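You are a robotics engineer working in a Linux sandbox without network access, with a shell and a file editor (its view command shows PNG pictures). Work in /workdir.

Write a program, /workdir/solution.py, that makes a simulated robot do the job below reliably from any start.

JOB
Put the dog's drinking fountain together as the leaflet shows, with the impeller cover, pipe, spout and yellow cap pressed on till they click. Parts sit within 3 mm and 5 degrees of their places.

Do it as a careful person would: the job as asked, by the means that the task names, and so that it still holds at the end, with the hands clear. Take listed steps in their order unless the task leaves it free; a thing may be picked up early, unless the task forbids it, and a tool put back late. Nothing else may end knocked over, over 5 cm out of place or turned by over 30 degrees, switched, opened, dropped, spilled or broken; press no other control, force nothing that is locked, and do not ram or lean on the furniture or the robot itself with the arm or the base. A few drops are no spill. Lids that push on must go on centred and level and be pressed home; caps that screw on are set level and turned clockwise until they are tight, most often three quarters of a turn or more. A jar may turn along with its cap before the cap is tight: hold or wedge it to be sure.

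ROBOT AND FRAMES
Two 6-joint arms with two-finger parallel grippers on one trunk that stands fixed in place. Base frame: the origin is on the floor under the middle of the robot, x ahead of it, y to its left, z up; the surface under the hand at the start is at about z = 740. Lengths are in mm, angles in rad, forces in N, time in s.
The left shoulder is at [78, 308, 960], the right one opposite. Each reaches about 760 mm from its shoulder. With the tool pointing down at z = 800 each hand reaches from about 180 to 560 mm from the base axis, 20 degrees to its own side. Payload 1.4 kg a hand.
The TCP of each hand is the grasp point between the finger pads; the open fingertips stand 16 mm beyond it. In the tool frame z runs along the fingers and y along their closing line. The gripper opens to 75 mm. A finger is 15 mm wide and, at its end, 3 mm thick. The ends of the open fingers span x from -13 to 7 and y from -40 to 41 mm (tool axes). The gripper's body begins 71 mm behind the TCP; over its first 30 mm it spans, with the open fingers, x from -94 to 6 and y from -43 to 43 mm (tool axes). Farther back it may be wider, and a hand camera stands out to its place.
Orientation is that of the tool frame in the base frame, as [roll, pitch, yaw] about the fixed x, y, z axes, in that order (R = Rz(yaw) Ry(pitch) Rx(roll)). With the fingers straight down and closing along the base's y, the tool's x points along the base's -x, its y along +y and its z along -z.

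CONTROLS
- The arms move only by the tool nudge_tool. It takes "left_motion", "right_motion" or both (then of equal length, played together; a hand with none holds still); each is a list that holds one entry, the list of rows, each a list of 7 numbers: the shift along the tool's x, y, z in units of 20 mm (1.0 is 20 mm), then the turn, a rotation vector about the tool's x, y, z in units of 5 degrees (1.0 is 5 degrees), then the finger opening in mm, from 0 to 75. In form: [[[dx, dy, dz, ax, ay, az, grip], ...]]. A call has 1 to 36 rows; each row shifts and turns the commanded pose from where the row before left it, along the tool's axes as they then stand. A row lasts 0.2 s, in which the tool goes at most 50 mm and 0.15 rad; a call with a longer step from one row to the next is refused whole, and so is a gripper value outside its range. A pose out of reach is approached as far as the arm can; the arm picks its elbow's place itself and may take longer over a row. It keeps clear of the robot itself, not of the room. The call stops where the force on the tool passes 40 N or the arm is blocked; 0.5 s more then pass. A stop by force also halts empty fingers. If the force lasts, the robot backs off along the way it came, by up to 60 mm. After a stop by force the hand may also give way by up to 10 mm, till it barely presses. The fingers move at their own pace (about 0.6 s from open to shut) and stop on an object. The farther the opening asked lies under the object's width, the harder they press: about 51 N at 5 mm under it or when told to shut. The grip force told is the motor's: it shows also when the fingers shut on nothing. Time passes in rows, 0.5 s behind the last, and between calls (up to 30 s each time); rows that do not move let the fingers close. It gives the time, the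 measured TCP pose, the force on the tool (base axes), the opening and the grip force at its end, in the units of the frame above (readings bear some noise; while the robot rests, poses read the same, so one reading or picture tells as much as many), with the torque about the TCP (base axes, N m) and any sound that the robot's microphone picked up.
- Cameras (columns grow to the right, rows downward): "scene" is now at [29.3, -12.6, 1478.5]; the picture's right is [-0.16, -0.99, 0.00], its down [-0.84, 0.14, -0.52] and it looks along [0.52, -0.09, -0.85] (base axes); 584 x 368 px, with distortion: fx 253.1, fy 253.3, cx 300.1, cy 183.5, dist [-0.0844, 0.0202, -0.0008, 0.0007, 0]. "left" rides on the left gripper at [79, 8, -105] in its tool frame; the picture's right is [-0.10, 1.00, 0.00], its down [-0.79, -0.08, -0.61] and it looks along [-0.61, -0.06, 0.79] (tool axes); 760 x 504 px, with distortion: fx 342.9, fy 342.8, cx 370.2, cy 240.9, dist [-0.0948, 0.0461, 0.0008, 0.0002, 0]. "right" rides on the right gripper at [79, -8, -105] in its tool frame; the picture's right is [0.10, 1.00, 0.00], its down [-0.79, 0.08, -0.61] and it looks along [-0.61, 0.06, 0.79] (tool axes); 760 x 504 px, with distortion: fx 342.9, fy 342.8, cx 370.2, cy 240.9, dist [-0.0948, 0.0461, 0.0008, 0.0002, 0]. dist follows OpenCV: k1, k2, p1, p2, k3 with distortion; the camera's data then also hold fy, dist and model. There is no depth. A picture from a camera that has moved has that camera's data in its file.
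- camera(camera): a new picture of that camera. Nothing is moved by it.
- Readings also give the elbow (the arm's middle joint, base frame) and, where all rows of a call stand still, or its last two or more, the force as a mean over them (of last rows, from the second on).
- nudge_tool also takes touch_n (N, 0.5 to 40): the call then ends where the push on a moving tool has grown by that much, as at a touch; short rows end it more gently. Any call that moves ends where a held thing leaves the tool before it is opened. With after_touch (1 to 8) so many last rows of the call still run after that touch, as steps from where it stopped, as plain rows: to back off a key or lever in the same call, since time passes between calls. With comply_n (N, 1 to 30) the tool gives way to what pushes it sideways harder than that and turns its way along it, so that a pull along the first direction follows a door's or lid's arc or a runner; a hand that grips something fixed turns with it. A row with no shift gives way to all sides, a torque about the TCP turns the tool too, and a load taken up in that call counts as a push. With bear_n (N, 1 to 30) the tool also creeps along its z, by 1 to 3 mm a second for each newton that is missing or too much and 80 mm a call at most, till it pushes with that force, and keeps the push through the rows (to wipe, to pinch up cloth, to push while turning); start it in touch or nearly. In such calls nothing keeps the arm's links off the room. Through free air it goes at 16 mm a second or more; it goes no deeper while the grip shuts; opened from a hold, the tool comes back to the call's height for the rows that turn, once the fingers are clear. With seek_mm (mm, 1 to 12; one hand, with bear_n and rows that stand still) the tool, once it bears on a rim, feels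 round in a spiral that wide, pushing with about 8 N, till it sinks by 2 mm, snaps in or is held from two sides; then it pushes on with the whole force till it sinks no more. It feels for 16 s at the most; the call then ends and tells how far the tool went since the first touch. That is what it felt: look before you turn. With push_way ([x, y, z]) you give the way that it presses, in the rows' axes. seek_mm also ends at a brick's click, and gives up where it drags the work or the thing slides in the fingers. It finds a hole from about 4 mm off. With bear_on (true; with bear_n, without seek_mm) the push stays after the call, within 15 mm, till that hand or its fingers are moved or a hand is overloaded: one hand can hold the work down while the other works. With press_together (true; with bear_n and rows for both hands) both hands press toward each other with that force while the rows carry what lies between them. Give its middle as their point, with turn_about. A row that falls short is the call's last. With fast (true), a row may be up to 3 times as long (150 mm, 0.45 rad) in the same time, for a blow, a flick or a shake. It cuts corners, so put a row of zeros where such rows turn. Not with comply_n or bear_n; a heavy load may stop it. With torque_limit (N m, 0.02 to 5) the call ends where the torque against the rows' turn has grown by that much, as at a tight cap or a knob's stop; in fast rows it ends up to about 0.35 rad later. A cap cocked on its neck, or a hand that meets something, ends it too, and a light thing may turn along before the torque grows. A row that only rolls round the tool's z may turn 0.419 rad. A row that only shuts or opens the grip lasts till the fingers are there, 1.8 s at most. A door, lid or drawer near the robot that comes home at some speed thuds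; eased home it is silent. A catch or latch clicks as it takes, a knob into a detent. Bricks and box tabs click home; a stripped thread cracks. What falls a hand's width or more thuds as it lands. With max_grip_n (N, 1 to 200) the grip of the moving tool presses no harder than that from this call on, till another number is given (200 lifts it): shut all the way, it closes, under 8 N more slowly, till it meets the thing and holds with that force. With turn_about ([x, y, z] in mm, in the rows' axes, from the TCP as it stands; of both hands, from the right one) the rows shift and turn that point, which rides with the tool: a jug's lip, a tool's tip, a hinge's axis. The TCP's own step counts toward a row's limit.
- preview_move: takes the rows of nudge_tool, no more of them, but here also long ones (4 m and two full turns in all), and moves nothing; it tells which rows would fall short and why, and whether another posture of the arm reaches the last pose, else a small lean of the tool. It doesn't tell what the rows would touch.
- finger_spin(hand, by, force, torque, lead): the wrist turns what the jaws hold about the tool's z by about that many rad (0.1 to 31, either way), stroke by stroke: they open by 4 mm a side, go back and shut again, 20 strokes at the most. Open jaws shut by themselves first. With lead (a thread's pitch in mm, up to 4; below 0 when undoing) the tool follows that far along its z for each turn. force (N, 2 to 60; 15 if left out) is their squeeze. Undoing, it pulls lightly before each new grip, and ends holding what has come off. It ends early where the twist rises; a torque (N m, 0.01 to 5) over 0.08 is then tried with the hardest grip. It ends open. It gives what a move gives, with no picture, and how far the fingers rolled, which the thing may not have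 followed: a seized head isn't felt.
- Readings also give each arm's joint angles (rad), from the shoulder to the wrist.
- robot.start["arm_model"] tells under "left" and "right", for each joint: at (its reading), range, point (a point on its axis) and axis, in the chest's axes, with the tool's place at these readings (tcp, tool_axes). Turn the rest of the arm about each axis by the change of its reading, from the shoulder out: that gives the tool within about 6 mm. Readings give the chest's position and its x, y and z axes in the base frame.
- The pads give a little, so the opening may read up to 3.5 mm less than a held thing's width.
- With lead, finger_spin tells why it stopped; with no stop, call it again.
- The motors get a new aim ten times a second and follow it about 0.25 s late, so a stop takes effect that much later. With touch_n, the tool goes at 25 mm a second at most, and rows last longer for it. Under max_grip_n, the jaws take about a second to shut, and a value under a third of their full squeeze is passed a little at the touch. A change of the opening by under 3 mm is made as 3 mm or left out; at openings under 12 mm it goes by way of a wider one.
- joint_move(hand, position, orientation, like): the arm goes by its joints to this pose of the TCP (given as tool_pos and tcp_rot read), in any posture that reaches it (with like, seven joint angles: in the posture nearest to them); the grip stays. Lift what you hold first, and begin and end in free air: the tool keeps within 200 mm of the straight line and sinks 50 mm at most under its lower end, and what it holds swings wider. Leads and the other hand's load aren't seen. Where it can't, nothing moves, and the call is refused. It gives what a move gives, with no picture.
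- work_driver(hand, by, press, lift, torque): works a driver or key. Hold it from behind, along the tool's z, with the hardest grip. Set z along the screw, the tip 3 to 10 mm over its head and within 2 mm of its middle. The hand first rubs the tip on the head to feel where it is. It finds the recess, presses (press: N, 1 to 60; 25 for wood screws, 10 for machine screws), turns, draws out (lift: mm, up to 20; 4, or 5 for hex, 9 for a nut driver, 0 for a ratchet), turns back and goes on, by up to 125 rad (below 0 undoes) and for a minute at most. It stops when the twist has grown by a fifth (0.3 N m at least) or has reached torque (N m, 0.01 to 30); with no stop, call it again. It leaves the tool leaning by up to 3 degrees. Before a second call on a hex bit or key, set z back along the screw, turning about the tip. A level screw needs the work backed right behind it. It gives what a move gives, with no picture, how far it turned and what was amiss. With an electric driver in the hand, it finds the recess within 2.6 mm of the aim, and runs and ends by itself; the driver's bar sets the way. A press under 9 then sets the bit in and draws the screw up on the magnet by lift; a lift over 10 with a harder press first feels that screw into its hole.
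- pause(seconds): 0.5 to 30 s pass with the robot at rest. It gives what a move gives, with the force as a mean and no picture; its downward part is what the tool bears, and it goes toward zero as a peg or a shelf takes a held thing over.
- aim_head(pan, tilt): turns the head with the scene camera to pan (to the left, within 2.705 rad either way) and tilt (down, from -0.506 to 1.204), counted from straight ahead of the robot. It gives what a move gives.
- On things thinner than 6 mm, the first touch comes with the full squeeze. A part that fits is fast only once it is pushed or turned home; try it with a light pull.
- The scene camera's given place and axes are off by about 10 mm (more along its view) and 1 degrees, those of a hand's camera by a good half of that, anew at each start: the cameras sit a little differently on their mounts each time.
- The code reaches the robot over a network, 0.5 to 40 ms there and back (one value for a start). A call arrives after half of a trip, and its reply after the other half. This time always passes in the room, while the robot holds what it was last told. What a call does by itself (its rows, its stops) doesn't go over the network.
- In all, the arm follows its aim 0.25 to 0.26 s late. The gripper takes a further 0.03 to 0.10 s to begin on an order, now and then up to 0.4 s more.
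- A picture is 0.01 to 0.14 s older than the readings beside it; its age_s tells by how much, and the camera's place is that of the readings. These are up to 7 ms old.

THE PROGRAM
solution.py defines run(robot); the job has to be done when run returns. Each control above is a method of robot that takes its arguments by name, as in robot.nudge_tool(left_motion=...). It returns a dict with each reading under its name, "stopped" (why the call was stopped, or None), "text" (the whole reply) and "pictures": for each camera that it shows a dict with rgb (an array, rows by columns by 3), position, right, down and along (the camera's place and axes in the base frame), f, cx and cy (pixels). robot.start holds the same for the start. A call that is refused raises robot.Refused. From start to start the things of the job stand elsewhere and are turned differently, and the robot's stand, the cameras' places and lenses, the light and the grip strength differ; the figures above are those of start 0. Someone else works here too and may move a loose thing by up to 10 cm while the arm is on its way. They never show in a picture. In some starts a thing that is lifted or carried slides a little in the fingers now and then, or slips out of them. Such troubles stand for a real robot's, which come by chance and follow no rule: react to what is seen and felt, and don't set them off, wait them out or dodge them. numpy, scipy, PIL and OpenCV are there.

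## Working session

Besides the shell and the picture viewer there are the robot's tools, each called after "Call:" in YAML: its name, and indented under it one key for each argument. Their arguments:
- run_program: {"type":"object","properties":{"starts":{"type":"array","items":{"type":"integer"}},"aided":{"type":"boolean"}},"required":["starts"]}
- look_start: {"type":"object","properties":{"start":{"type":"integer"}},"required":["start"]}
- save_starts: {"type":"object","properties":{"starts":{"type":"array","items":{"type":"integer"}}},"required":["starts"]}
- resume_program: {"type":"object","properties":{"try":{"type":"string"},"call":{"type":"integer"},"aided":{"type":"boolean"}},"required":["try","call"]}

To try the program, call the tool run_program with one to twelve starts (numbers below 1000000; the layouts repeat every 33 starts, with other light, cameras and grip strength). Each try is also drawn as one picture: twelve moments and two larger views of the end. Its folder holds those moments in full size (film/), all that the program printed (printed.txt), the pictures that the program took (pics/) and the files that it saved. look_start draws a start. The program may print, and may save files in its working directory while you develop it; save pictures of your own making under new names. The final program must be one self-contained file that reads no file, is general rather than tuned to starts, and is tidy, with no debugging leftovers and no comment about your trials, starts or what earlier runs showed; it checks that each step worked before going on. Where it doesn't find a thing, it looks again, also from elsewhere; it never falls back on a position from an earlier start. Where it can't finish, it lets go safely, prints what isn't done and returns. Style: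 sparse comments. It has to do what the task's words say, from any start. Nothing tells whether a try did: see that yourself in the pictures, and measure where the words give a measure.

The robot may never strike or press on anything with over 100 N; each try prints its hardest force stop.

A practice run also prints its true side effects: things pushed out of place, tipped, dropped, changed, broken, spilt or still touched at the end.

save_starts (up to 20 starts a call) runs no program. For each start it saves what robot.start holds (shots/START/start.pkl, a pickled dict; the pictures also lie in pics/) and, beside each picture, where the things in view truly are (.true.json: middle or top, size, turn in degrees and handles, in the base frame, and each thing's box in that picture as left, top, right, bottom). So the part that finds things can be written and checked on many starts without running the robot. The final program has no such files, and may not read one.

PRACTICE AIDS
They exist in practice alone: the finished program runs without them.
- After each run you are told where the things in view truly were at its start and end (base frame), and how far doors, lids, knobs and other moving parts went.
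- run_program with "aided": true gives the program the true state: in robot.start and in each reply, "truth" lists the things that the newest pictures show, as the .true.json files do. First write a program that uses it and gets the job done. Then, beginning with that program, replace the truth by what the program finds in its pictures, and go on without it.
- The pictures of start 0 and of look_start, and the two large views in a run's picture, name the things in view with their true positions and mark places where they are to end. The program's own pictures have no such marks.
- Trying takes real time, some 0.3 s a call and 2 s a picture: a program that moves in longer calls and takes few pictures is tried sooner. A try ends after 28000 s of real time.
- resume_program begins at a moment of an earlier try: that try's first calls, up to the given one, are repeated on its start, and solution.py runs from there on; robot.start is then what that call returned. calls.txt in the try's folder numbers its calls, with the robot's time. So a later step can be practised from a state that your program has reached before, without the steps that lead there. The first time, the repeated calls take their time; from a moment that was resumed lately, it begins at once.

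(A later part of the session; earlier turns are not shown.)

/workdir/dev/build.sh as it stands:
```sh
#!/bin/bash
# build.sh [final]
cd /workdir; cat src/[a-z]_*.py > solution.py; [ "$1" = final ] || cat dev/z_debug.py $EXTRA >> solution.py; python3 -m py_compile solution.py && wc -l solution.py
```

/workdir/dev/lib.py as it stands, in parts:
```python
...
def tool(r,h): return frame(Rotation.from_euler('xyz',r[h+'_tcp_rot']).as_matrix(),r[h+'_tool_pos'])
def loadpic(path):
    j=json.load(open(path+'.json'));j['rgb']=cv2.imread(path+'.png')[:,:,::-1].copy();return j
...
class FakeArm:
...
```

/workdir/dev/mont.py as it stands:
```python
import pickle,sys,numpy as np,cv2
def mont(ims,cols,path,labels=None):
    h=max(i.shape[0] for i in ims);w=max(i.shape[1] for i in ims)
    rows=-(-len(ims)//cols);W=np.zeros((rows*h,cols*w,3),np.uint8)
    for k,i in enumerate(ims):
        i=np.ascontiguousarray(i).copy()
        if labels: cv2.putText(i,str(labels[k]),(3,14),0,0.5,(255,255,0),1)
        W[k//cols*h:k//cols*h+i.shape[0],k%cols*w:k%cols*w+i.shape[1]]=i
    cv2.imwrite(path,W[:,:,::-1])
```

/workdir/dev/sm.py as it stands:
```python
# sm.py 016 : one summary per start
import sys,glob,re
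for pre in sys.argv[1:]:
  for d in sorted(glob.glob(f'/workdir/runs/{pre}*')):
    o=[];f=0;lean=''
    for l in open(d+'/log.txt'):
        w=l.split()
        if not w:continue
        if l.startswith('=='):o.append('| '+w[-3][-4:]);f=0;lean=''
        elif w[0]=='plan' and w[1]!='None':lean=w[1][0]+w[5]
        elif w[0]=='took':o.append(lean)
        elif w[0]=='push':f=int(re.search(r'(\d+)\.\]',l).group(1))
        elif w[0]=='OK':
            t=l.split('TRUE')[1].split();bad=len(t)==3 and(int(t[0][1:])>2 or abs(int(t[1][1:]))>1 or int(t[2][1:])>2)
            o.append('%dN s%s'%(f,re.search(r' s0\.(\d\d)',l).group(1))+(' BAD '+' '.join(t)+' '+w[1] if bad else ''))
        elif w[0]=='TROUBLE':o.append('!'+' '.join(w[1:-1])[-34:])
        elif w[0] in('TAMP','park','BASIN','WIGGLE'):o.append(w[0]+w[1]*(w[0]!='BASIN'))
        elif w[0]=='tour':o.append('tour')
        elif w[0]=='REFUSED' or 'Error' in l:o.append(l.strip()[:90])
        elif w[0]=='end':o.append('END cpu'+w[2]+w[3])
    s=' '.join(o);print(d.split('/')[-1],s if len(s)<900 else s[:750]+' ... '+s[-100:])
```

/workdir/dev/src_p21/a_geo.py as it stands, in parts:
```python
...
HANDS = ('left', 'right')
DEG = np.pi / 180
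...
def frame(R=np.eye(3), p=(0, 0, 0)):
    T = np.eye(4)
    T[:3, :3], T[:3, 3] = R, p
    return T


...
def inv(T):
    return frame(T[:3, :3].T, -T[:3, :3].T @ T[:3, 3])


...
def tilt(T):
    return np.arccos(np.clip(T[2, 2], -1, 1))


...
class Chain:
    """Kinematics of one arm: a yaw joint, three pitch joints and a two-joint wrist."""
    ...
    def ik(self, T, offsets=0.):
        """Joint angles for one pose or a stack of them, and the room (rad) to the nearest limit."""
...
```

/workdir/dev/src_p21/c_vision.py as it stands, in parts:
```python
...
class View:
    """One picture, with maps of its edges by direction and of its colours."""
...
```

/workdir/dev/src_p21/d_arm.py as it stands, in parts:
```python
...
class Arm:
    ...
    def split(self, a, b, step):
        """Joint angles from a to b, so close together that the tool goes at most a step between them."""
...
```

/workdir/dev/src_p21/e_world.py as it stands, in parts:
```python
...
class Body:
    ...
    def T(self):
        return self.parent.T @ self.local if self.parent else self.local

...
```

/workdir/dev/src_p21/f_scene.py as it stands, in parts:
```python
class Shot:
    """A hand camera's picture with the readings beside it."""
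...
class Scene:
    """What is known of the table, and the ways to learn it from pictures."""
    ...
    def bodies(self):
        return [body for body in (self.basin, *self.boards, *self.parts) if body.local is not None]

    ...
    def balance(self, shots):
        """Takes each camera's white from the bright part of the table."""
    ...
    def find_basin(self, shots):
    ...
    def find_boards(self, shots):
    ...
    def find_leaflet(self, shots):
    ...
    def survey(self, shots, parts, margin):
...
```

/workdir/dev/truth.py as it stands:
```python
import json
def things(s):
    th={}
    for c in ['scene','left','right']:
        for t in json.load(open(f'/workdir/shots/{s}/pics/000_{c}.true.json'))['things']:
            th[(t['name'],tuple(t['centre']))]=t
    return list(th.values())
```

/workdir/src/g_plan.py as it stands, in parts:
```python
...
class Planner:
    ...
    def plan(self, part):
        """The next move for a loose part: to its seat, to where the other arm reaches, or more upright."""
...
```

View /workdir/runs/052_start1003/film.png

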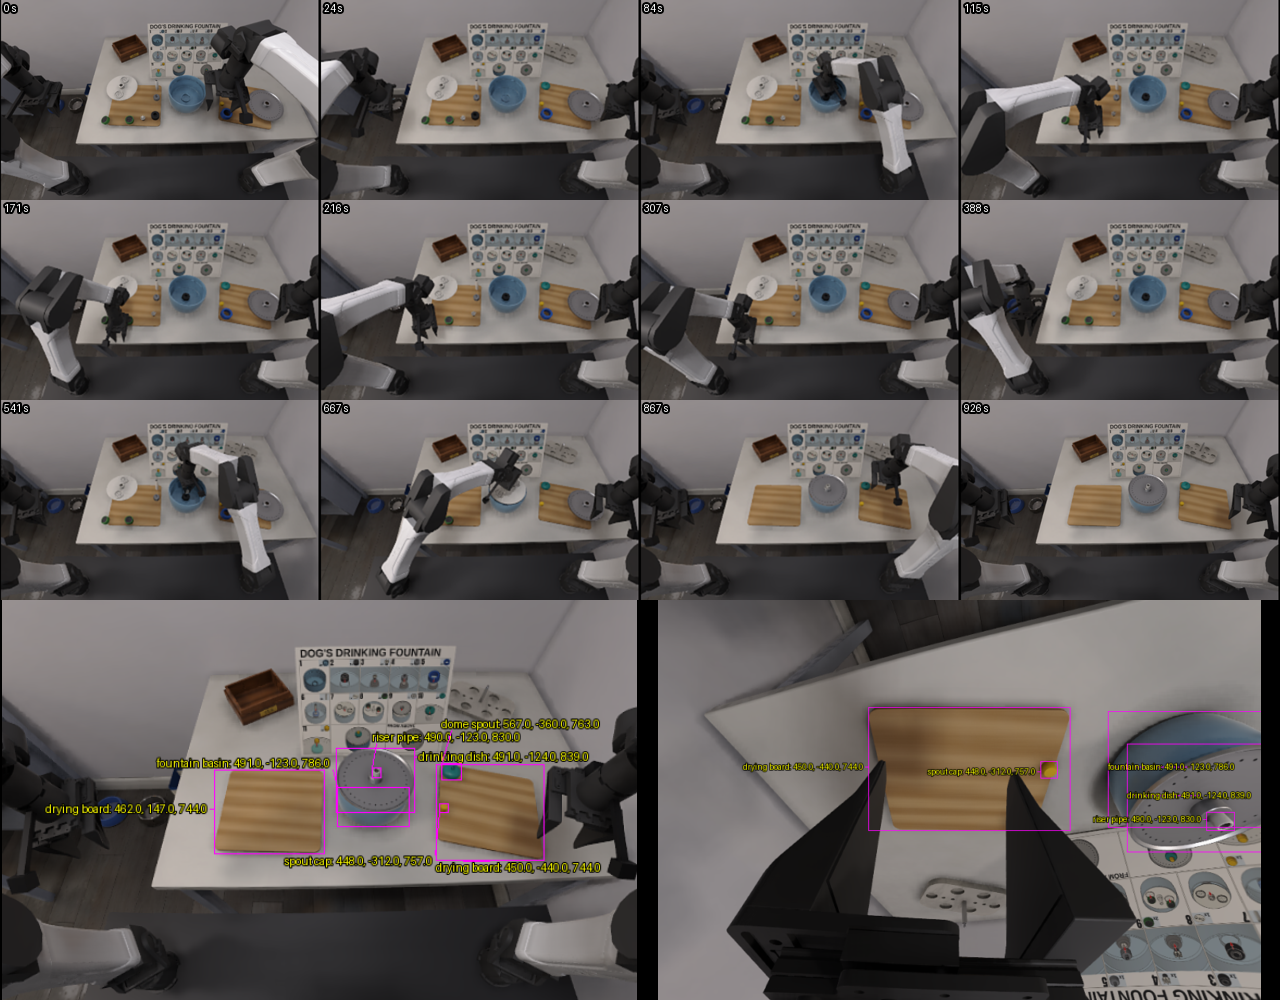

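```bash
cd /workdir && ls runs/052_start1003 && ls runs/052_start1003/pics | wc -l && ls runs/052_start1003/pics | tail -8 && tail -30 runs/052_start1003/calls.txt | cut -c1-200; cat dev/z_debug.py; cat dev/lib.py; cat dev/replay.py
```

```text
calls.txt
film
film.png
pics
printed.txt
solution.py
462
710_right.json
710_right.png
715_right.json
715_right.png
717_right.json
717_right.png
721_right.json
721_right.png
643 886.5 s camera
644 890.0 s pause
645 891.4 s nudge_tool
646 892.3 s nudge_tool
647 892.3 s camera
648 894.3 s nudge_tool
649 894.3 s camera
650 897.9 s pause
651 899.2 s nudge_tool
652 900.2 s nudge_tool
653 900.2 s camera
654 902.1 s nudge_tool
655 902.2 s camera
656 905.6 s pause
657 907.0 s nudge_tool
658 907.9 s nudge_tool
659 907.9 s camera
660 909.9 s nudge_tool
661 910.0 s camera
662 913.4 s pause
663 914.7 s nudge_tool
664 915.7 s nudge_tool
665 915.7 s camera
666 917.6 s nudge_tool
667 917.6 s camera
668 921.0 s pause
669 922.4 s nudge_tool
670 923.3 s nudge_tool
671 923.3 s camera
672 925.6 s nudge_tool


# ================================================================ DEV ONLY
import pickle as _pk, time as _tm, traceback as _tb, sys as _sys, os as _os
cv2.setNumThreads(1)
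np.set_printoptions(suppress=True, precision=1, linewidth=220)
_LOG = []; _OUT = [None]; _JOB = [None]
_N = {'fountain basin': BASIN, 'pump motor': MOTOR, 'pump impeller': IMPELLER, 'impeller cover': COVER, 'foam ring': RING, 'riser pipe': PIPE, 'filter plate': PLATE, 'carbon filter': FILTER, 'drinking dish': DISH, 'dome spout': SPOUT, 'spout cap': CAP}
def _say(*a):
    print(*a, file=_OUT[0], flush=True)
class _Rec:
    def __init__(s, robot):
        s.robot = robot; s.start = robot.start; s.Refused = robot.Refused; s.n = 0; s.truth = None
        _LOG.append(('start', {}, s.strip(robot.start)))
    def strip(s, r):
        r = dict(r); r['pictures'] = {k: {a: b for a, b in v.items() if a != 'rgb'} for k, v in (r.get('pictures') or {}).items()}; return r
    def __getattr__(s, name):
        def f(**kw):
            s.n += 1
            try: r = getattr(s.robot, name)(**kw)
            except s.Refused as e: _say('  REFUSED', e); raise
            j = _JOB[0]; e = s.strip(r)
            if j: e['_aim'] = {h: a.aim.copy() for h, a in j.arms.items()}; e['_sag'] = {h: a.sag.copy() for h, a in j.arms.items()}
            _LOG.append((name, kw, e)); s.truth = r.get('truth')
            odd = {k: v for k, v in r.items() if k in ('stopped', 'heard') and v or 'out of reach' in k}
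            if odd: _say('  #%d' % s.n, odd)
            return r
        return f
def _wrap(cls, name, after=None, before=None):
    f = getattr(cls, name)
    def g(self, *a, **k):
        if before: before(self, *a)
        r = f(self, *a, **k)
        if after: after(self, r, *a)
        return r
    setattr(cls, name, g)
def _now(): return '#%d t%.0f' % (_JOB[0].link.robot.n, _JOB[0].link.reading['time_s'])
def _true(body):
    th = _JOB[0].link.robot.truth
    th = th.get('things', []) if isinstance(th, dict) else th or []
    c = [t for t in th if _N.get(t['name']) is body.shape]
    return min(c, key=lambda t: norm(body.centre - t['centre'])) if c else None
def _desc(b):
    if b.local is None: return b.shape.name + ' none'
    t = _true(b)
    return '%s %s t%.1f s%.2f%s' % (b.shape.name.split()[-1], b.centre, tilt(b.T) / DEG, b.seen, ' MISS%d' % b.missed if b.missed else '') + (' true%s t%d' % (t['centre'] - b.centre, t['tilt']) if t else '')
_CUR = [None]; _ABS = []; _FIT = {}
_Z = {MOTOR: 22, IMPELLER: 32.5, COVER: 48, RING: 44, PIPE: 90, PLATE: 78, FILTER: 79, DISH: 99, SPOUT: 130, CAP: 144}
def _trueoff(p):
    a, b = _true(p), _true(_JOB[0].scene.basin)
    return a and b and 'r%.0f z%.0f t%d' % (abs(norm(np.subtract(a['centre'], b['centre'])[:2]) - 52 * (p.shape is FILTER)), a['centre'][2] - 740 - _Z[p.shape], a['tilt'])
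_wrap(Body, 'absorb', lambda s, r, fit, *a: _FIT.__setitem__(s, '%.0f/%.0f' % (100 * fit.support, 100 * fit.colour)))
_wrap(Body, 'absorb', lambda s, r, fit, *a: _ABS.append('%s%.0f%s' % (s.shape.name.split()[-1][:3], 100 * fit.score, '!%d' % r if r > 16 else '')))
def _looked(s, v):
    _LOG[-1][2]['_state'] = dict(hand=s.hand, cam=v.T, tool=s.tool.T, width=v.width, white=s.scene.white[s.hand], bodies=[(b.shape.name, b.T, b.size, 'held' if b is s.load else 'seated' if b.parent else 'loose', b.missed) for b in s.scene.bodies()])
    p = _CUR[0]; o = _desc(p) if p is not None else ''
    if p is not None and p.local is not None and p.parent is not None and norm(p.centre[:2] - s.scene.basin.T[:2, 3]) < 70:
        h = s.planner.host(p); o += ' seat%s' % between(s.planner.seat(p), p.T)[:3]
        a, b = _true(p), _true(h)
        if a and b: o += ' relerr%s' % (np.array(a['centre']) - b['centre'] - p.centre + h.centre)
    _say('  look', _now(), 'w%.1f' % s.arm.width, o, '|', ' '.join(_ABS), *['-' + b.shape.name.split()[-1][:3] for b in s.scene.bodies() if b.missed]); _ABS.clear()
_wrap(Hands, 'look', _looked, lambda s: _ABS.clear())
_wrap(Job, 'assemble', None, lambda s, p: (_CUR.__setitem__(0, p), _say('==', p.shape.name, _now())))
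_wrap(Hands, 'survey', lambda s, r: _say('survey', _now(), 'cpu %.0f' % _tm.process_time(), '; '.join(_desc(b) for b in [s.scene.basin] + s.scene.parts), [t.x[:6] / DEG for t in s.scene.tools.values()]))
_wrap(Planner, 'plan', lambda s, m, p: _say(' plan', m.hand, 'cost %.1f' % m.cost, m.hand and 'lean %.0f' % np.degrees(np.arccos(-m.grasp[2, 2])), 'seat' if m.spot is None else m.spot[:3, 3]))
_wrap(Scene, 'find', lambda s, r, p, *a: _CUR[0] is not None and _say(' find', _desc(p)))
_wrap(Scene, 'recapture', lambda s, r, p, *a: _say(' recapture', _desc(p)))
_wrap(Scene, 'settle', lambda s, r, p, *a: _say(' settle', _desc(p)))
def _state(s):
    T = s.tool.truly(s.arm.q); p = s.load
    return '%s F%s' % (_now(), s.arm.read('ft_force')) + (' w%.1f off%s tilt%.1f' % (s.arm.width, between(s.planner.seat(p), T @ p.local)[:3], tilt(T @ p.local) / DEG) if p is not None and norm(p.centre[:2] - s.scene.basin.T[:2, 3]) < 70 else '')
_wrap(Hands, 'slide', lambda s, r, T, step=0, free=True: free or _say('  slid', _state(s), 'miss', between(T, s.tool.T)[:3]))
_wrap(Arm, 'push', lambda s, r, q, f: _say('  push', f, _state(_JOB[0])))
_wrap(Arm, 'relax', lambda s, r: _say('  relax', _state(_JOB[0])))
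_wrap(Trouble, '__init__', lambda s, r, *a: _say(' TROUBLE', *a, _JOB[0] and _now()))
_wrap(Arm, 'learn_stops', lambda s, r, q, m: abs(m).max() > .045 and _say(' STOPS', _now(), 100 * m, 100 * s.chain.limits[3]))
_wrap(Hands, 'tour', None, lambda s: _say(' tour', _now()))
_wrap(Job, 'tamp', None, lambda s, p: _say(' TAMP', _now()))
_wrap(Job, 'wiggle', None, lambda s, *a: _say(' WIGGLE', _now()))
_wrap(Job, 'park', None, lambda s, *a: _say(' park', _now(), *[x[:3, 3] for x in a if x is not None]))
_wrap(Job, 'take', lambda s, r, p: _say(' took', _now(), 'w%.1f' % s.arm.width))
_wrap(Job, 'release', None, lambda s, p: _say(' release', _now()))
_wrap(Body, 'tie', None, lambda p, *a: _say(' OK', _now(), _desc(p), between(_JOB[0].planner.seat(p), p.T)[:3], _FIT.get(p), 'TRUE', _trueoff(p)))
_wrap(Scene, 'follow_basin', lambda s, r, v: _say(' BASIN', _desc(s.basin)))
_init = Job.__init__
def _init2(s, robot): _init(s, robot); _JOB[0] = s
Job.__init__ = _init2
_run = run
def run(robot):
    _OUT[0] = open(_os.environ.get('DEVLOG', 'log.txt'), 'w')
    try: _run(_Rec(robot))
    except Exception as e:
        _say(_tb.format_exc()); print('ERR', repr(e)[:100], _CUR[0] and _CUR[0].shape.name)
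    finally:
        if 'DEVLOG' not in _os.environ: _pk.dump(_LOG, open('calls.pkl', 'wb'))
        _say('end cpu %.0f' % _tm.process_time(), _JOB[0] and _now())
import sys,pickle,json,glob,time,os
sys.path.insert(0,'/workdir/dev')
import numpy as np,cv2
np.set_printoptions(suppress=True,precision=2,linewidth=200)
for f in sorted(glob.glob('/workdir/src/[a-z]_*.py')): exec(compile(open(f).read(),f,'exec'))
from mont import mont
from truth import things
NAMES={'fountain basin':BASIN,'pump motor':MOTOR,'pump impeller':IMPELLER,'impeller cover':COVER,'foam ring':RING,'riser pipe':PIPE,'filter plate':PLATE,'carbon filter':FILTER,'drinking dish':DISH,'dome spout':SPOUT,'spout cap':CAP}
def tool(r,h): return frame(Rotation.from_euler('xyz',r[h+'_tcp_rot']).as_matrix(),r[h+'_tool_pos'])
def loadpic(path):
    j=json.load(open(path+'.json'));j['rgb']=cv2.imread(path+'.png')[:,:,::-1].copy();return j
class B0:
    def __init__(s,shape,T,tilt=0):s.shape=shape;s.T=T;s.tilt=tilt
def truebodies(s):
    return [B0(NAMES[t['name']],frame(rod([0,0,t['yaw']*DEG]),np.array(t['centre'])-NAMES[t['name']].middle),t['tilt']) for t in things(s%33) if t['name'] in NAMES]
def draw(v,items,f=1,box=None,mask=False):
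    im=v.rgb.copy()
    if mask: im[v.open==0]=im[v.open==0]//2+np.array([60,0,60],np.uint8)
    x0,y0,x1,y1=box or(0,0,im.shape[1],im.shape[0])
    M=np.array([[f,0,(0.5-x0)*f-0.5],[0,f,(0.5-y0)*f-0.5]])
    im=cv2.warpAffine(im,M,(int((x1-x0)*f),int((y1-y0)*f)),flags=cv2.INTER_CUBIC)
    for o in items:
        for p,e in zip(o.u@M[:,:2].T+M[:,2],o.edge):
            if e:cv2.circle(im,(int(p[0]*16),int(p[1]*16)),12,(255,0,0),-1,cv2.LINE_AA,4)
    return np.ascontiguousarray(im[::-1,::-1])
def calib(pic,T,w):
    v=View(pic);M0=inv(T)@v.T;v.T=M0;L=lever(-M0[:3,3]);f=Fit(v,Fingers(w),np.eye(4),L@np.diag([5.]*3+[.01]*3)**2@L.T);return M0,inv(f.T)@M0
def surveyset(d):
    """list of (hand, picture, tool pose, width, mount) from a run's pics folder"""
    out=[];s=int(d.split('start')[-1]);st=pickle.load(open(f'/workdir/shots/{s%33}/start.pkl','rb'));M={}
    for h in HANDS:
        M0=inv(tool(st,h))@View(st['pictures'][h]).T;p=loadpic(f'{d}/pics/000_{h}');T=View(p).T@inv(M0);M[h]=M0,calib(p,T,75)[1]
    for f in sorted(glob.glob(d+'/pics/*.png')):
        h=f[:-4].split('_')[-1]
        if h in HANDS:
            p=loadpic(f[:-4]);out.append((h,p,frame(Rotation.from_matrix(np.c_[p['right'],p['down'],p['along']]).as_matrix(),p['position'])@inv(M[h][0]),75 if '/000_' in f else 0,M[h][1]))
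    return s,st,out
class FakeArm:
    def __init__(s,st,h,T):s.chain=Chain(st,h);s.pose=T;s.q=s.chain.ik(T)[0];s.width=75.
def scene_of(d):
    s,st,out=surveyset(d);arms={h:FakeArm(st,h,[o for o in out if o[0]==h][0][2]) for h in HANDS}
    sc=Scene(arms,{h:[o for o in out if o[0]==h][0][1] for h in HANDS})
    return s,sc,[Shot(h,p,arms[h].chain.ik(T)[0],w) for h,p,T,w,M in out]
def calls(d):
    """calls.pkl with a 'file' for each camera call"""
    d=d if d.startswith('/') or d.startswith('runs') else 'runs/'+d
    L=pickle.load(open(d+'/calls.pkl','rb'));fs=sorted((f for f in glob.glob(d+'/pics/*.png') if '/000_' not in f),key=lambda f:int(os.path.basename(f).split('_')[0]));k=0
    for h,p in L[0][2]['pictures'].items():p['file']=f'{d}/pics/000_{h}.png'
    for name,kw,r in L[1:]:
        if name=='camera':
            r['pictures'][kw['camera']]['file']=fs[k];k+=1
    return L
def rgb_of(L,n):
    return cv2.imread(list(L[n][2]['pictures'].values())[0]['file'])[:,:,::-1].copy()
SH={s.name:s for s in list(NAMES.values())+[BOARD]}
def looked(L,n):
    """view, bodies and in_front at a logged look"""
    r=L[n][2];st=r['_state'];p=dict(r['pictures'][st['hand']],rgb=rgb_of(L,n));v=View(p,st['white']);v.T=st['cam'];v.cover(app(st['tool'],hand_blocks(st['width'])[:-2]),3)
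    bs=[]
    for name,T,size,how,missed in st['bodies']:
        b=B0(SH[name],T);b.how=how;b.missed=missed;b.size=size;b.A=shift(*size*(app(T,b.shape.middle)-v.T[:3,3]))@T;bs.append(b)
    back=inv(st['tool'])
    def front(X):
        X=app(back,X);return (X[:,0]>7)|(abs(X[:,1])<st['width']/2-1.5)
    return v,bs,front
def refit(v,bs,front,b,sd=1):
    return Fit(v,b.shape,b.A,doubt(b.T,sd,sd,.015),[o for o in bs if o is not b and o.shape is not BOARD],front if b.how=='held' else None)
def scene_at(L,n):
    """a Scene rebuilt from a logged look: scene, view, and truth by body"""
    v,bs,front=looked(L,n);st=L[n][2]['_state'];sc=Scene.__new__(Scene);sc.tracker=Tracker();h=v.hand=st['hand'];v.width=st['width']
    ch=Chain(L[0][2],h);t=Tool(sc.tracker,ch,ch.ik(st['tool'])[0]);sc.tracker.P*=1e-4;sc.tools={h:t};c=Body(sc.tracker);c.put(v.T,np.eye(6)*1e-8,t);sc.cameras={h:c}
    sc.boards=[];sc.parts=[];sc.leaflet=None;sc.white={h:st['white']};th=L[n][2].get('truth') or [];th=th.get('things',[]) if isinstance(th,dict) else th;tr={}
    for b in bs:
        B=Body(sc.tracker,b.shape);B.put(b.T,doubt(b.T,.7,.7,.01),t if b.how=='held' else sc.basin if b.how=='seated' else None);B.size=b.size;B.missed=b.missed;B.how=b.how
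        if b.shape is BASIN:sc.basin=B
        else:(sc.boards if b.shape is BOARD else sc.parts).append(B)
        c=[x for x in th if NAMES.get(x['name']) is b.shape]
        if c:tr[B]=min(c,key=lambda x:norm(B.centre-x['centre']))
    return sc,v,tr
import pickle
RUN, A, B = '034_start304', 218, 300
def run(robot):
    L = pickle.load(open(f'/workdir/runs/{RUN}/calls.pkl', 'rb'))
    out = open('log.txt', 'w')
    for n in range(A + 1, B + 1):
        name, kw, old = L[n]
        if name == 'camera':
            continue
        r = getattr(robot, name)(**kw)
        th = robot.camera(camera='scene').get('truth') if n < A + 24 or n % 3 == 0 else r.get('truth')
        th = th.get('things', []) if isinstance(th, dict) else th or []
        print(n, [round(a - b, 1) for a, b in zip(r['left_tool_pos'], old['left_tool_pos'])],
              *('%s %s t%s' % (t['name'].split()[-1], [int(c) for c in t['centre']], t['tilt']) for t in th if t['name'].split()[-1] in ('pipe', 'plate')), file=out, flush=True)
```

```bash
cd /workdir && cp solution.py dev/final_p21.py && bash dev/build.sh && cat dev/rep.sh dev/seg.sh
```

```text
2103 solution.py
python3 dev/sm.py $1; for d in runs/$1_*; do echo -n "${d: -3}:$(grep -o snap $d/log.txt | wc -l) $(head -3 $d/printed.txt) "; done; echo
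#!/bin/bash
# seg.sh run from# to# [width]
grep -v '^  File\|^    ' /workdir/runs/$1/log.txt | sed 's/  */ /g;s/\[ /[/g;s/ \]/]/g' | awk -v a=$2 -v b=$3 '{if(match($0,/#[0-9]+/)){n=substr($0,RSTART+1,RLENGTH-1)+0}} n>=a&&n<=b' | sed 's/ | .*//' | cut -c1-${4:-170}
```

Call:
run_program:
  starts: [1003]

```text
start 1003: the program ran to its end; ended at 402 s after 387 calls; force stops 0; side effects: none; picture: runs/053_start1003/film.png
truly, at the start (base frame, mm): fountain basin middle [491.0, -123.0, 786.0], turned -77.0 degrees; pump motor middle [383.0, 41.0, 763.0], turned 162.0 degrees; pump impeller middle [368.0, 101.0, 763.0], turned 124.0 degrees; foam ring middle [386.0, -322.0, 761.0], turned -104.0 degrees; filter plate middle [570.0, 235.0, 761.0], turned 169.0 degrees; carbon filter middle [364.0, 293.0, 756.0], turned 92.0 degrees; carbon filter middle [362.0, 169.0, 758.0], turned -29.0 degrees; drinking dish middle [435.0, -552.0, 762.0], turned 86.0 degrees; impeller cover middle [493.0, 35.0, 764.0], turned -92.0 degrees; riser pipe middle [558.0, 33.0, 788.0], turned -92.0 degrees; spout cap middle [448.0, -312.0, 757.0], turned 167.0 degrees; drying board middle [462.0, 147.0, 744.0], turned -92.0 degrees; drying board middle [450.0, -440.0, 744.0], turned -104.0 degrees
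truly, at the end (base frame, mm): fountain basin middle [491.0, -123.0, 786.0], turned -77.0 degrees; filter plate middle [491.0, -124.0, 818.0], turned 121.0 degrees; carbon filter middle [465.0, -80.0, 819.0], turned 11.0 degrees; carbon filter middle [518.0, -169.0, 819.0], turned -56.0 degrees; drinking dish middle [491.0, -124.0, 839.0], turned 132.0 degrees; riser pipe middle [492.0, -124.0, 830.0], turned -112.0 degrees; dome spout middle [492.0, -124.0, 870.0], turned -77.0 degrees; spout cap middle [492.0, -124.0, 884.0], turned -165.0 degrees; drying board middle [450.0, -440.0, 744.0], turned -104.0 degrees; drying board middle [462.0, 147.0, 744.0], turned -92.0 degrees
```

```bash
cd /workdir && ls runs/052_start1003/pics | grep png | head -40 | tr '\n' ' '; echo; head -60 runs/052_start1003/calls.txt | tr '\n' ';'; echo; grep -n "^survey" runs/053_start1003/log.txt | cut -c1-900; cat dev/t91.py dev/t92.py | head -80
```

```text
000_left.png 000_right.png 000_scene.png 004_right.png 008_right.png 010_right.png 014_right.png 020_left.png 023_left.png 025_left.png 029_left.png 035_right.png 037_right.png 039_right.png 043_right.png 045_right.png 047_right.png 050_right.png 052_right.png 054_right.png 056_right.png 063_right.png 067_right.png 071_right.png 073_right.png 078_right.png 083_left.png 086_left.png 091_left.png 094_left.png 096_left.png 100_left.png 102_left.png 104_left.png 113_left.png 116_left.png 120_left.png 122_left.png 124_left.png 132_left.png 
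1 0.8 s nudge_tool;2 1.6 s joint_move;3 3.1 s nudge_tool;4 3.1 s camera;5 5.0 s nudge_tool;6 6.0 s pause;7 6.0 s camera;8 8.4 s nudge_tool;9 8.4 s camera;10 10.7 s nudge_tool;11 11.7 s pause;12 11.7 s camera;13 12.8 s nudge_tool;14 13.9 s nudge_tool;15 14.6 s joint_move;16 17.1 s nudge_tool;17 17.1 s camera;18 19.1 s nudge_tool;19 20.1 s pause;20 20.2 s camera;21 21.9 s nudge_tool;22 21.9 s camera;23 24.2 s nudge_tool;24 25.2 s pause;25 25.2 s camera;26 56.6 s nudge_tool;27 60.9 s nudge_tool;28 61.9 s pause;29 61.9 s camera;30 64.0 s nudge_tool;31 64.0 s camera;32 65.2 s nudge_tool;33 65.2 s camera;34 66.5 s nudge_tool;35 67.6 s nudge_tool;36 67.7 s camera;37 70.0 s nudge_tool;38 70.0 s camera;39 71.7 s nudge_tool;40 71.7 s camera;41 72.7 s nudge_tool;42 72.7 s camera;43 73.5 s nudge_tool;44 73.5 s camera;45 74.4 s nudge_tool;46 74.4 s camera;47 75.4 s nudge_tool;48 75.4 s camera;49 76.7 s nudge_tool;50 77.8 s nudge_tool;51 78.9 s nudge_tool;52 80.0 s nudge_tool;53 81.3 s nudge_tool;54 81.4 s camera;55 83.5 s nudge_tool;56 84.6 s nudge_tool;57 84.7 s camera;58 87.6 s nudge_tool;59 88.6 s pause;60 88.6 s camera;
2:survey #25 t25 cpu 31 basin [ 490.9 -124.7  786. ] t0.0 s0.59; motor [382.8  40.  762.6] t0.6 s0.52; impeller [368.1 100.8 763.9] t0.7 s0.68; cover [492.9  34.7 764.1] t0.5 s0.63; ring [ 385.4 -323.2  760.6] t0.1 s0.90; pipe [558.   31.9 787.2] t0.4 s0.50; plate [570.7 234.3 761.2] t0.1 s0.70; filter [362.7 169.2 758.3] t0.9 s0.76; filter [363.9 293.1 756.6] t22.3 s0.67; dish [ 435.7 -554.9  760.2] t0.2 s0.66; spout [ 567. -362.  762.] t0.2 s0.70; cap [ 447.6 -313.5  755.4] t0.9 s0.69 [array([-0.2,  0.1,  0.3,  1.7, -1.4, -0.3]), array([-0. ,  0.1,  0.4, -2.3, -0.4,  4.4])]
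from lib import *
def campose(p): return frame(Rotation.from_matrix(np.c_[p['right'],p['down'],p['along']]).as_matrix(),p['position'])
for d in sys.argv[1:]:
  for dd in sorted(glob.glob('runs/'+d+'*')):
    L=pickle.load(open(dd+'/calls.pkl','rb'));last=L[0][2];M={h:inv(tool(last,h))@campose(last['pictures'][h]) for h in HANDS};o=[];c=0
    for n,(name,kw,r) in enumerate(L[1:],1):
        if name!='camera': last=r;continue
        h=kw['camera'];p=r['pictures'][h];e=between(tool(last,h)@M[h],campose(p));c+=1
        if norm(e[:3])>1 or norm(e[3:])>.3*DEG:o.append('#%d %.1fmm %.1fdeg age%.2f'%(n,norm(e[:3]),norm(e[3:])/DEG,p.get('age_s',-1)))
    print(dd[-3:],c,*o)
from lib import *
import re
for d in sys.argv[1:]:
  for dd in sorted(glob.glob('runs/'+d+'*')):
    L=None
    for l in open(dd+'/log.txt'):
        if not l.startswith('  look'):continue
        tail=l.split('|')[1];big=[int(x) for x in re.findall(r'(?:boa|bas)\d+!(\d+)',tail)]
        if big and max(big)>40 or len(re.findall(r' -\w',tail))>=2 and not re.search(r'[a-z]\d\d',tail):
            L=L or pickle.load(open(dd+'/calls.pkl','rb'));n=int(l.split()[1][1:]);h=L[n][1]['camera']
            k=[i for i in range(n) if L[i][0]!='camera'];a,b=L[k[-2]][2],L[k[-1]][2];qa,qb=(np.array(x[h+'_joint angles'])[[0,1,3,4,5,6]] for x in (a,b))
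            rows=L[k[-1]][1].get(h+'_motion',[[]])[0]
            print(dd[5:8],dd[-3:],n,h[0],'q',qb,'dq',qb-qa,'rows',len(rows),'lean %.0f'%(180-tilt(tool(b,h))/DEG),'age %.2f'%L[n][2]['pictures'][h]['age_s'],tail.strip()[:40])
```

```bash
cd /workdir && cat > dev/t100.py <<'E'
from lib import *
d=sys.argv[1]
s=int(d.split('start')[-1])
st=pickle.load(open(f'/workdir/shots/{s%33}/start.pkl','rb'));M={};out=[]
for h in HANDS:
    M[h]=inv(tool(st,h))@View(st['pictures'][h]).T
fs=[f for f in sorted(glob.glob(d+'/pics/*.png')) if 'scene' not in f][:10]
for f in fs:
    h=f[:-4].split('_')[-1];p=loadpic(f[:-4]);out.append((h,p,View(p).T@inv(M[h]),75 if '/000_' in f else 0))
arms={h:FakeArm(st,h,[o for o in out if o[0]==h][0][2]) for h in HANDS}
sc=Scene(arms,{h:[o for o in out if o[0]==h][0][1] for h in HANDS})
shots=[Shot(h,p,arms[h].chain.ik(T)[0],w) for h,p,T,w in out]
sc.balance(shots);print(sc.find_basin(shots));sc.find_boards(shots);sc.find_leaflet(shots)
print('leaflet',sc.leaflet)
print(sc.survey(shots,sc.parts,130))
for b in sc.bodies():print(b.shape.name,b.centre,tilt(b.T)/DEG,round(b.seen,2))
pl=Planner(sc)
for p in sc.parts:
    m=pl.plan(p);print(p.shape.name,m.hand,m.cost)
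pickle.dump(0,open('/tmp/x','wb'))
E
OMP_NUM_THREADS=1 python3 dev/t100.py runs/052_start1003; ls runs/052_start1003/pics | grep png | tail -45 | tr '\n' ' '
```

```text
True
leaflet [[   1.     -0.01   -0.    633.43]
 [   0.01    1.      0.   -140.78]
 [  -0.     -0.      1.    740.  ]
 [   0.      0.      0.      1.  ]]
[]
basin [ 490.49 -125.3   786.01] 0.049797949964672884 0.59
board [462.43 145.7  744.5 ] 0.08063627648957468 0.86
board [ 448.78 -440.93  744.49] 0.0653140308023675 0.9
motor [382.81  39.59 762.63] 0.6302778706168158 0.53
impeller [368.18 100.31 763.97] 0.7841999770662821 0.7
impeller cover [492.77  34.06 764.15] 0.5931494174870225 0.64
foam ring [ 384.56 -322.96  760.91] 0.09579074896327888 0.91
pipe [557.75  31.18 787.26] 0.3851074838522646 0.49
filter plate [570.99 233.37 761.13] 0.10297472763792552 0.68
carbon filter [362.97 168.62 758.24] 0.9516903481928014 0.75
carbon filter [364.49 292.55 756.32] 22.36912374573794 0.67
dish [ 434.18 -554.3   760.75] 0.2199558744909238 0.65
spout [ 565.74 -362.06  762.59] 0.09869754728482015 0.71
yellow cap [ 446.7  -313.33  755.83] 0.8722063975203942 0.69
motor right 0.3691911096828201
impeller left 0.13859720939402911
impeller cover left 0.7550062015101369
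foam ring right 0.9828472355775183
pipe left 1.2849575052974758
filter plate left 0.8350634286540383
carbon filter left 0.7131277912565863
carbon filter left 1.082560595334202
dish right 0.35726095215180853
spout right 2.0115015876727638
yellow cap right 0.8244548397729522
583_right.png 585_right.png 587_right.png 589_right.png 592_right.png 596_right.png 600_right.png 605_right.png 609_right.png 612_right.png 616_right.png 618_right.png 622_right.png 624_right.png 628_right.png 630_right.png 634_right.png 636_right.png 641_right.png 643_right.png 647_right.png 649_right.png 653_right.png 655_right.png 659_right.png 661_right.png 665_right.png 667_right.png 671_right.png 673_right.png 678_right.png 680_right.png 684_right.png 686_right.png 690_right.png 692_right.png 696_right.png 698_right.png 702_right.png 704_right.png 708_right.png 710_right.png 715_right.png 717_right.png 721_right.png 
```

```bash
cd /workdir && cat > dev/t101.py <<'E'
from lib import *
d=sys.argv[1];a,b=int(sys.argv[2]),int(sys.argv[3])
s=int(d.split('start')[-1])
st=pickle.load(open(f'/workdir/shots/{s%33}/start.pkl','rb'));M={}
for h in HANDS:
    M[h]=inv(tool(st,h))@View(st['pictures'][h]).T
for f in sorted(glob.glob(d+'/pics/*.json')):
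    n=int(os.path.basename(f).split('_')[0]);h=f[:-5].split('_')[-1]
    if h not in HANDS or not a<=n<=b:continue
    p=json.load(open(f));T=frame(Rotation.from_matrix(np.c_[p['right'],p['down'],p['along']]).as_matrix(),p['position'])@inv(M[h])
    q,room=Chain(st,h).ik(T)
    print(n,h[0],T[:3,3].round(0),'lean %.0f'%(180-tilt(T)/DEG),q,'%.2f'%room)
E
OMP_NUM_THREADS=1 python3 dev/t101.py runs/052_start1003 76 330 | cut -c1-100; echo; OMP_NUM_THREADS=1 python3 dev/t101.py runs/052_start1003 590 730 | cut -c1-100
```

```text
78 r [344.  58. 893.] lean 4 [0.88 0.93 0.8  1.34 1.6  0.27] 0.13
83 l [238. 104. 888.] lean 3 [0.69 0.17 2.02 0.97 1.53 0.8 ] 0.36
86 l [233. 107. 890.] lean 3 [0.69 0.15 2.04 0.98 1.53 0.8 ] 0.35
91 l [233. 107. 890.] lean 3 [0.69 0.15 2.04 0.97 1.53 0.79] 0.35
94 l [235. 109. 890.] lean 3 [0.68 0.15 2.05 0.97 1.53 0.79] 0.35
96 l [220. 159. 891.] lean 2 [ 0.56 -0.02  2.22  0.97  1.53  0.73] 0.30
100 l [248. 156. 795.] lean 24 [0.45 0.64 1.95 0.95 1.39 0.42] 0.31
102 l [254. 161. 763.] lean 28 [0.43 0.79 1.88 0.93 1.38 0.38] 0.36
104 l [254. 161. 774.] lean 34 [0.41 0.86 1.76 1.09 1.36 0.35] 0.39
113 l [239. 167. 885.] lean 2 [0.49 0.03 2.19 0.94 1.54 0.71] 0.35
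116 l [226. 202. 888.] lean 2 [ 0.37 -0.08  2.28  0.97  1.54  0.65] 0.31
120 l [254. 198. 779.] lean 12 [0.37 0.46 2.2  0.67 1.51 0.36] 0.24
122 l [252. 199. 763.] lean 9 [0.37 0.48 2.26 0.56 1.52 0.37] 0.14
124 l [251. 198. 765.] lean 7 [0.39 0.43 2.3  0.52 1.53 0.38] 0.12
132 l [227. 204. 890.] lean 2 [ 0.36 -0.08  2.28  0.98  1.55  0.66] 0.32
134 l [227. 206. 889.] lean 3 [ 0.35 -0.07  2.27  0.98  1.54  0.64] 0.32
138 l [252. 197. 784.] lean 11 [0.37 0.43 2.22 0.67 1.51 0.36] 0.25
140 l [259. 206. 753.] lean 16 [0.32 0.61 2.13 0.66 1.49 0.31] 0.21
142 l [260. 203. 752.] lean 20 [0.33 0.68 2.05 0.74 1.48 0.31] 0.26
149 l [242. 204. 886.] lean 2 [ 0.34 -0.03  2.25  0.95  1.54  0.64] 0.36
154 l [231. 205. 890.] lean 2 [ 0.35 -0.07  2.27  0.97  1.54  0.65] 0.34
156 l [227. 262. 889.] lean 2 [ 0.08 -0.15  2.34  0.99  1.55  0.53] 0.24
159 l [225. 294. 889.] lean 3 [-0.1  -0.16  2.35  0.99  1.56  0.47] 0.20
161 l [219. 270. 889.] lean 3 [ 0.04 -0.17  2.36  1.    1.55  0.52] 0.21
163 l [226. 190. 887.] lean 3 [ 0.42 -0.04  2.26  0.97  1.54  0.68] 0.31
167 l [254. 183. 782.] lean 19 [0.39 0.58 2.06 0.82 1.46 0.36] 0.33
169 l [257. 182. 757.] lean 21 [0.38 0.69 2.01 0.78 1.44 0.34] 0.28
171 l [255. 182. 760.] lean 23 [0.38 0.7  2.   0.81 1.43 0.34] 0.30
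178 l [229. 188. 891.] lean 2 [ 0.42 -0.05  2.24  0.97  1.54  0.69] 0.33
180 l [227. 182. 889.] lean 3 [ 0.45 -0.03  2.24  0.97  1.54  0.69] 0.32
184 l [253. 170. 782.] lean 13 [0.45 0.5  2.13 0.72 1.48 0.42] 0.27
186 l [254. 169. 758.] lean 11 [0.45 0.55 2.17 0.59 1.48 0.43] 0.15
188 l [254. 171. 758.] lean 9 [0.46 0.51 2.22 0.55 1.5  0.44] 0.13
195 l [230. 179. 890.] lean 3 [ 0.46 -0.02  2.22  0.97  1.54  0.69] 0.33
198 l [225. 248. 890.] lean 2 [ 0.15 -0.15  2.33  0.98  1.55  0.57] 0.27
201 l [254. 246. 780.] lean 13 [0.2  0.44 2.24 0.68 1.54 0.21] 0.26
203 l [252. 246. 758.] lean 10 [0.21 0.48 2.3  0.54 1.55 0.2 ] 0.14
205 l [246. 249. 775.] lean 2 [0.22 0.28 2.45 0.45 1.57 0.22] 0.11
214 l [254. 241. 890.] lean 13 [ 0.44  0.16  2.08  1.11  1.67 -0.31] 0.39
216 l [227. 261. 890.] lean 3 [ 0.08 -0.14  2.33  0.99  1.55  0.53] 0.25
219 l [226. 294. 889.] lean 3 [-0.1  -0.16  2.35  0.99  1.55  0.47] 0.20
221 l [254. 267. 888.] lean 14 [ 0.34  0.14  2.12  1.1   1.68 -0.33] 0.40
223 l [263. 413. 889.] lean 14 [-0.28  0.21  2.03  1.08  1.74 -0.57] 0.45
226 l [259. 330. 889.] lean 14 [ 0.06  0.14  2.12  1.09  1.7  -0.44] 0.44
229 l [249. 330. 788.] lean 8 [-0.1   0.31  2.36  0.6   1.61 -0.1 ] 0.21
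233 l [260. 330. 888.] lean 14 [ 0.05  0.14  2.12  1.08  1.7  -0.44] 0.44
235 l [204. 452. 879.] lean 18 [-0.56  0.22  2.1   1.07  1.78 -0.42] 0.21
238 l [250. 411. 890.] lean 14 [-0.29  0.17  2.08  1.08  1.74 -0.57] 0.42
240 l [256. 431. 889.] lean 14 [-0.36  0.22  2.02  1.08  1.75 -0.61] 0.45
243 l [256. 414. 780.] lean 30 [-0.34  0.75  1.89  0.99  1.76 -0.28] 0.38
245 l [258. 413. 754.] lean 36 [-0.32  0.93  1.77  1.05  1.78 -0.24] 0.44
247 l [259. 413. 754.] lean 38 [-0.32  0.96  1.73  1.09  1.79 -0.23] 0.45
255 l [268. 423. 879.] lean 14 [-0.31  0.25  2.03  1.04  1.74 -0.59] 0.47
259 l [264. 419. 883.] lean 14 [-0.31  0.22  2.04  1.05  1.74 -0.58] 0.46
261 l [261. 379. 886.] lean 14 [-0.16  0.17  2.09  1.07  1.72 -0.52] 0.45
263 l [225. 307. 888.] lean 2 [-0.17 -0.15  2.35  0.99  1.56  0.45] 0.19
266 l [226. 193. 887.] lean 3 [ 0.41 -0.04  2.26  0.97  1.54  0.67] 0.31
268 l [226. 256. 890.] lean 2 [ 0.1  -0.15  2.33  0.99  1.55  0.54] 0.25
272 l [253. 177. 784.] lean 20 [0.4  0.6  2.03 0.85 1.44 0.38] 0.33
274 l [252. 177. 764.] lean 23 [0.4  0.7  1.99 0.83 1.43 0.36] 0.30
276 l [254. 177. 762.] lean 25 [0.39 0.73 1.96 0.86 1.42 0.34] 0.33
283 l [230. 184. 890.] lean 3 [ 0.44 -0.04  2.24  0.97  1.54  0.69] 0.33
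285 l [228. 180. 888.] lean 3 [ 0.46 -0.02  2.23  0.97  1.54  0.69] 0.32
288 l [255. 171. 781.] lean 20 [0.42 0.61 2.01 0.84 1.44 0.38] 0.34
290 l [252. 173. 762.] lean 19 [0.42 0.65 2.05 0.76 1.44 0.39] 0.26
292 l [255. 173. 766.] lean 20 [0.41 0.64 2.03 0.78 1.44 0.38] 0.29
300 l [228. 180. 890.] lean 3 [ 0.45 -0.04  2.24  0.97  1.53  0.7 ] 0.33
302 l [228. 248. 890.] lean 2 [ 0.14 -0.14  2.33  0.99  1.55  0.56] 0.27
305 l [255. 246. 782.] lean 9 [0.21 0.39 2.29 0.62 1.55 0.21] 0.23
307 l [254. 248. 755.] lean 9 [0.21 0.47 2.32 0.5  1.56 0.2 ] 0.11
309 l [252. 249. 758.] lean 3 [0.22 0.37 2.42 0.4  1.57 0.21] 0.06
317 l [225. 258. 889.] lean 2 [ 0.1  -0.15  2.34  0.98  1.55  0.54] 0.24
321 r [ 214. -243.  985.] lean 15 [ 0.33 -0.01  1.89  1.52  1.55  0.03] 0.01
324 r [ 350. -193.  975.] lean 9 [0.34 0.46 1.32 1.52 1.55 0.05] 0.02
327 r [ 447. -422.  967.] lean 2 [-0.28  0.73  0.87  1.51  1.6  -0.16] 0.02
330 r [ 211. -398.  986.] lean 15 [-0.5   0.04  1.84  1.52  1.61 -0.2 ] 0.01

592 r [ 490. -128.  890.] lean 12 [0.39 0.76 1.11 1.05 1.59 0.  ] 0.29
596 r [ 490. -129.  876.] lean 13 [ 0.39  0.76  1.17  0.99  1.59 -0.  ] 0.31
600 r [ 491. -128.  865.] lean 13 [0.39 0.78 1.19 0.96 1.59 0.  ] 0.32
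605 r [ 491. -127.  864.] lean 13 [0.39 0.78 1.19 0.95 1.59 0.  ] 0.32
609 r [ 494. -126.  892.] lean 14 [0.39 0.75 1.13 1.01 1.59 0.  ] 0.30
612 r [ 440. -348.  919.] lean 19 [-0.11  0.3   1.72  0.79  1.57 -0.11] 0.59
616 r [ 438. -345.  916.] lean 19 [-0.11  0.3   1.73  0.78  1.57 -0.1 ] 0.59
618 r [ 438. -343.  914.] lean 19 [-0.1   0.31  1.73  0.78  1.57 -0.1 ] 0.59
622 r [ 437. -343.  915.] lean 19 [-0.1   0.3   1.73  0.78  1.57 -0.1 ] 0.60
624 r [ 438. -345.  914.] lean 18 [-0.11  0.31  1.72  0.79  1.57 -0.1 ] 0.59
628 r [ 438. -343.  913.] lean 18 [-0.1   0.31  1.73  0.78  1.58 -0.1 ] 0.59
630 r [ 438. -344.  914.] lean 18 [-0.1   0.31  1.73  0.79  1.58 -0.1 ] 0.59
634 r [ 438. -344.  914.] lean 18 [-0.1   0.31  1.72  0.79  1.57 -0.1 ] 0.59
636 r [ 438. -344.  913.] lean 18 [-0.1   0.31  1.73  0.79  1.57 -0.1 ] 0.59
641 r [ 439. -345.  915.] lean 19 [-0.11  0.31  1.72  0.79  1.57 -0.1 ] 0.59
643 r [ 438. -345.  914.] lean 18 [-0.11  0.31  1.72  0.79  1.57 -0.1 ] 0.59
647 r [ 437. -345.  914.] lean 18 [-0.11  0.3   1.73  0.78  1.56 -0.1 ] 0.59
649 r [ 437. -345.  914.] lean 18 [-0.11  0.3   1.73  0.78  1.57 -0.1 ] 0.60
653 r [ 437. -344.  913.] lean 18 [-0.11  0.31  1.73  0.79  1.57 -0.1 ] 0.59
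655 r [ 439. -343.  914.] lean 19 [-0.1   0.31  1.73  0.78  1.57 -0.1 ] 0.59
659 r [ 437. -342.  914.] lean 18 [-0.1   0.31  1.72  0.79  1.57 -0.1 ] 0.59
661 r [ 437. -344.  913.] lean 18 [-0.1   0.3   1.73  0.78  1.57 -0.1 ] 0.60
665 r [ 437. -343.  913.] lean 18 [-0.1   0.31  1.73  0.79  1.57 -0.1 ] 0.59
667 r [ 437. -344.  913.] lean 18 [-0.1   0.31  1.73  0.79  1.57 -0.1 ] 0.60
671 r [ 439. -344.  914.] lean 18 [-0.1   0.31  1.72  0.79  1.57 -0.1 ] 0.59
673 r [ 438. -345.  914.] lean 18 [-0.11  0.31  1.72  0.79  1.57 -0.1 ] 0.59
678 r [ 438. -345.  914.] lean 19 [-0.11  0.31  1.73  0.78  1.57 -0.11] 0.59
680 r [ 438. -345.  914.] lean 18 [-0.11  0.31  1.73  0.79  1.57 -0.1 ] 0.59
684 r [ 437. -345.  914.] lean 19 [-0.11  0.3   1.73  0.78  1.57 -0.1 ] 0.59
686 r [ 437. -343.  913.] lean 18 [-0.1   0.31  1.73  0.79  1.57 -0.1 ] 0.59
690 r [ 437. -344.  914.] lean 18 [-0.1   0.3   1.73  0.78  1.57 -0.1 ] 0.60
692 r [ 438. -343.  912.] lean 18 [-0.1   0.31  1.73  0.79  1.57 -0.1 ] 0.59
696 r [ 438. -343.  915.] lean 18 [-0.1   0.31  1.72  0.79  1.57 -0.1 ] 0.59
698 r [ 437. -344.  914.] lean 18 [-0.1   0.31  1.73  0.79  1.57 -0.1 ] 0.59
702 r [ 436. -344.  912.] lean 18 [-0.11  0.31  1.73  0.78  1.57 -0.11] 0.60
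704 r [ 437. -344.  913.] lean 18 [-0.1   0.31  1.73  0.78  1.57 -0.1 ] 0.59
708 r [ 438. -344.  914.] lean 18 [-0.1   0.31  1.73  0.78  1.57 -0.1 ] 0.59
710 r [ 438. -344.  913.] lean 18 [-0.1   0.31  1.73  0.78  1.57 -0.1 ] 0.59
715 r [ 438. -344.  914.] lean 18 [-0.1   0.31  1.73  0.79  1.57 -0.1 ] 0.59
717 r [ 437. -344.  914.] lean 18 [-0.11  0.31  1.73  0.79  1.57 -0.1 ] 0.59
721 r [ 438. -343.  914.] lean 18 [-0.1   0.31  1.72  0.79  1.57 -0.1 ] 0.59
```

```bash
cd /workdir && cat dev/mont.py dev/pics.py | head -40; python3 - <<'E'
import cv2,numpy as np
d='runs/052_start1003/pics/'
fs=['073_right','078_right','083_left','086_left','094_left','096_left','100_left','102_left','104_left']
ims=[]
for f in fs:
    im=cv2.imread(d+f+'.png')[::-1,::-1].copy();im=cv2.resize(im,(570,378));cv2.putText(im,f,(5,20),0,.7,(0,0,255),2);ims.append(im)
cv2.imwrite('out/m1.png',np.vstack([np.hstack(ims[i:i+3]) for i in (0,3,6)]))
E
```

```text
import pickle,sys,numpy as np,cv2
def mont(ims,cols,path,labels=None):
    h=max(i.shape[0] for i in ims);w=max(i.shape[1] for i in ims)
    rows=-(-len(ims)//cols);W=np.zeros((rows*h,cols*w,3),np.uint8)
    for k,i in enumerate(ims):
        i=np.ascontiguousarray(i).copy()
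        if labels: cv2.putText(i,str(labels[k]),(3,14),0,0.5,(255,255,0),1)
        W[k//cols*h:k//cols*h+i.shape[0],k%cols*w:k%cols*w+i.shape[1]]=i
    cv2.imwrite(path,W[:,:,::-1])
# pics.py run:n,n,n run:n ... [-f full]
from lib import *
ims=[];lab=[];full='-f' in sys.argv;big='-z' in sys.argv
for a in sys.argv[1:]:
    if a[0]=='-':continue
    d,ns=a.split(':');L=calls(d)
    for n in map(int,ns.split(',')):
        while L[n][0]!='camera':n+=1
        im=rgb_of(L,n)[::-1,::-1];lab.append(f'{d[-3:]}:{n}')
        ims.append(im if full else cv2.resize(im[170:420,250:550],None,fx=1.6,fy=1.6,interpolation=cv2.INTER_CUBIC) if big else im[110:470,170:610])
mont(ims,2 if full else 3,'out/a.png',lab)
```

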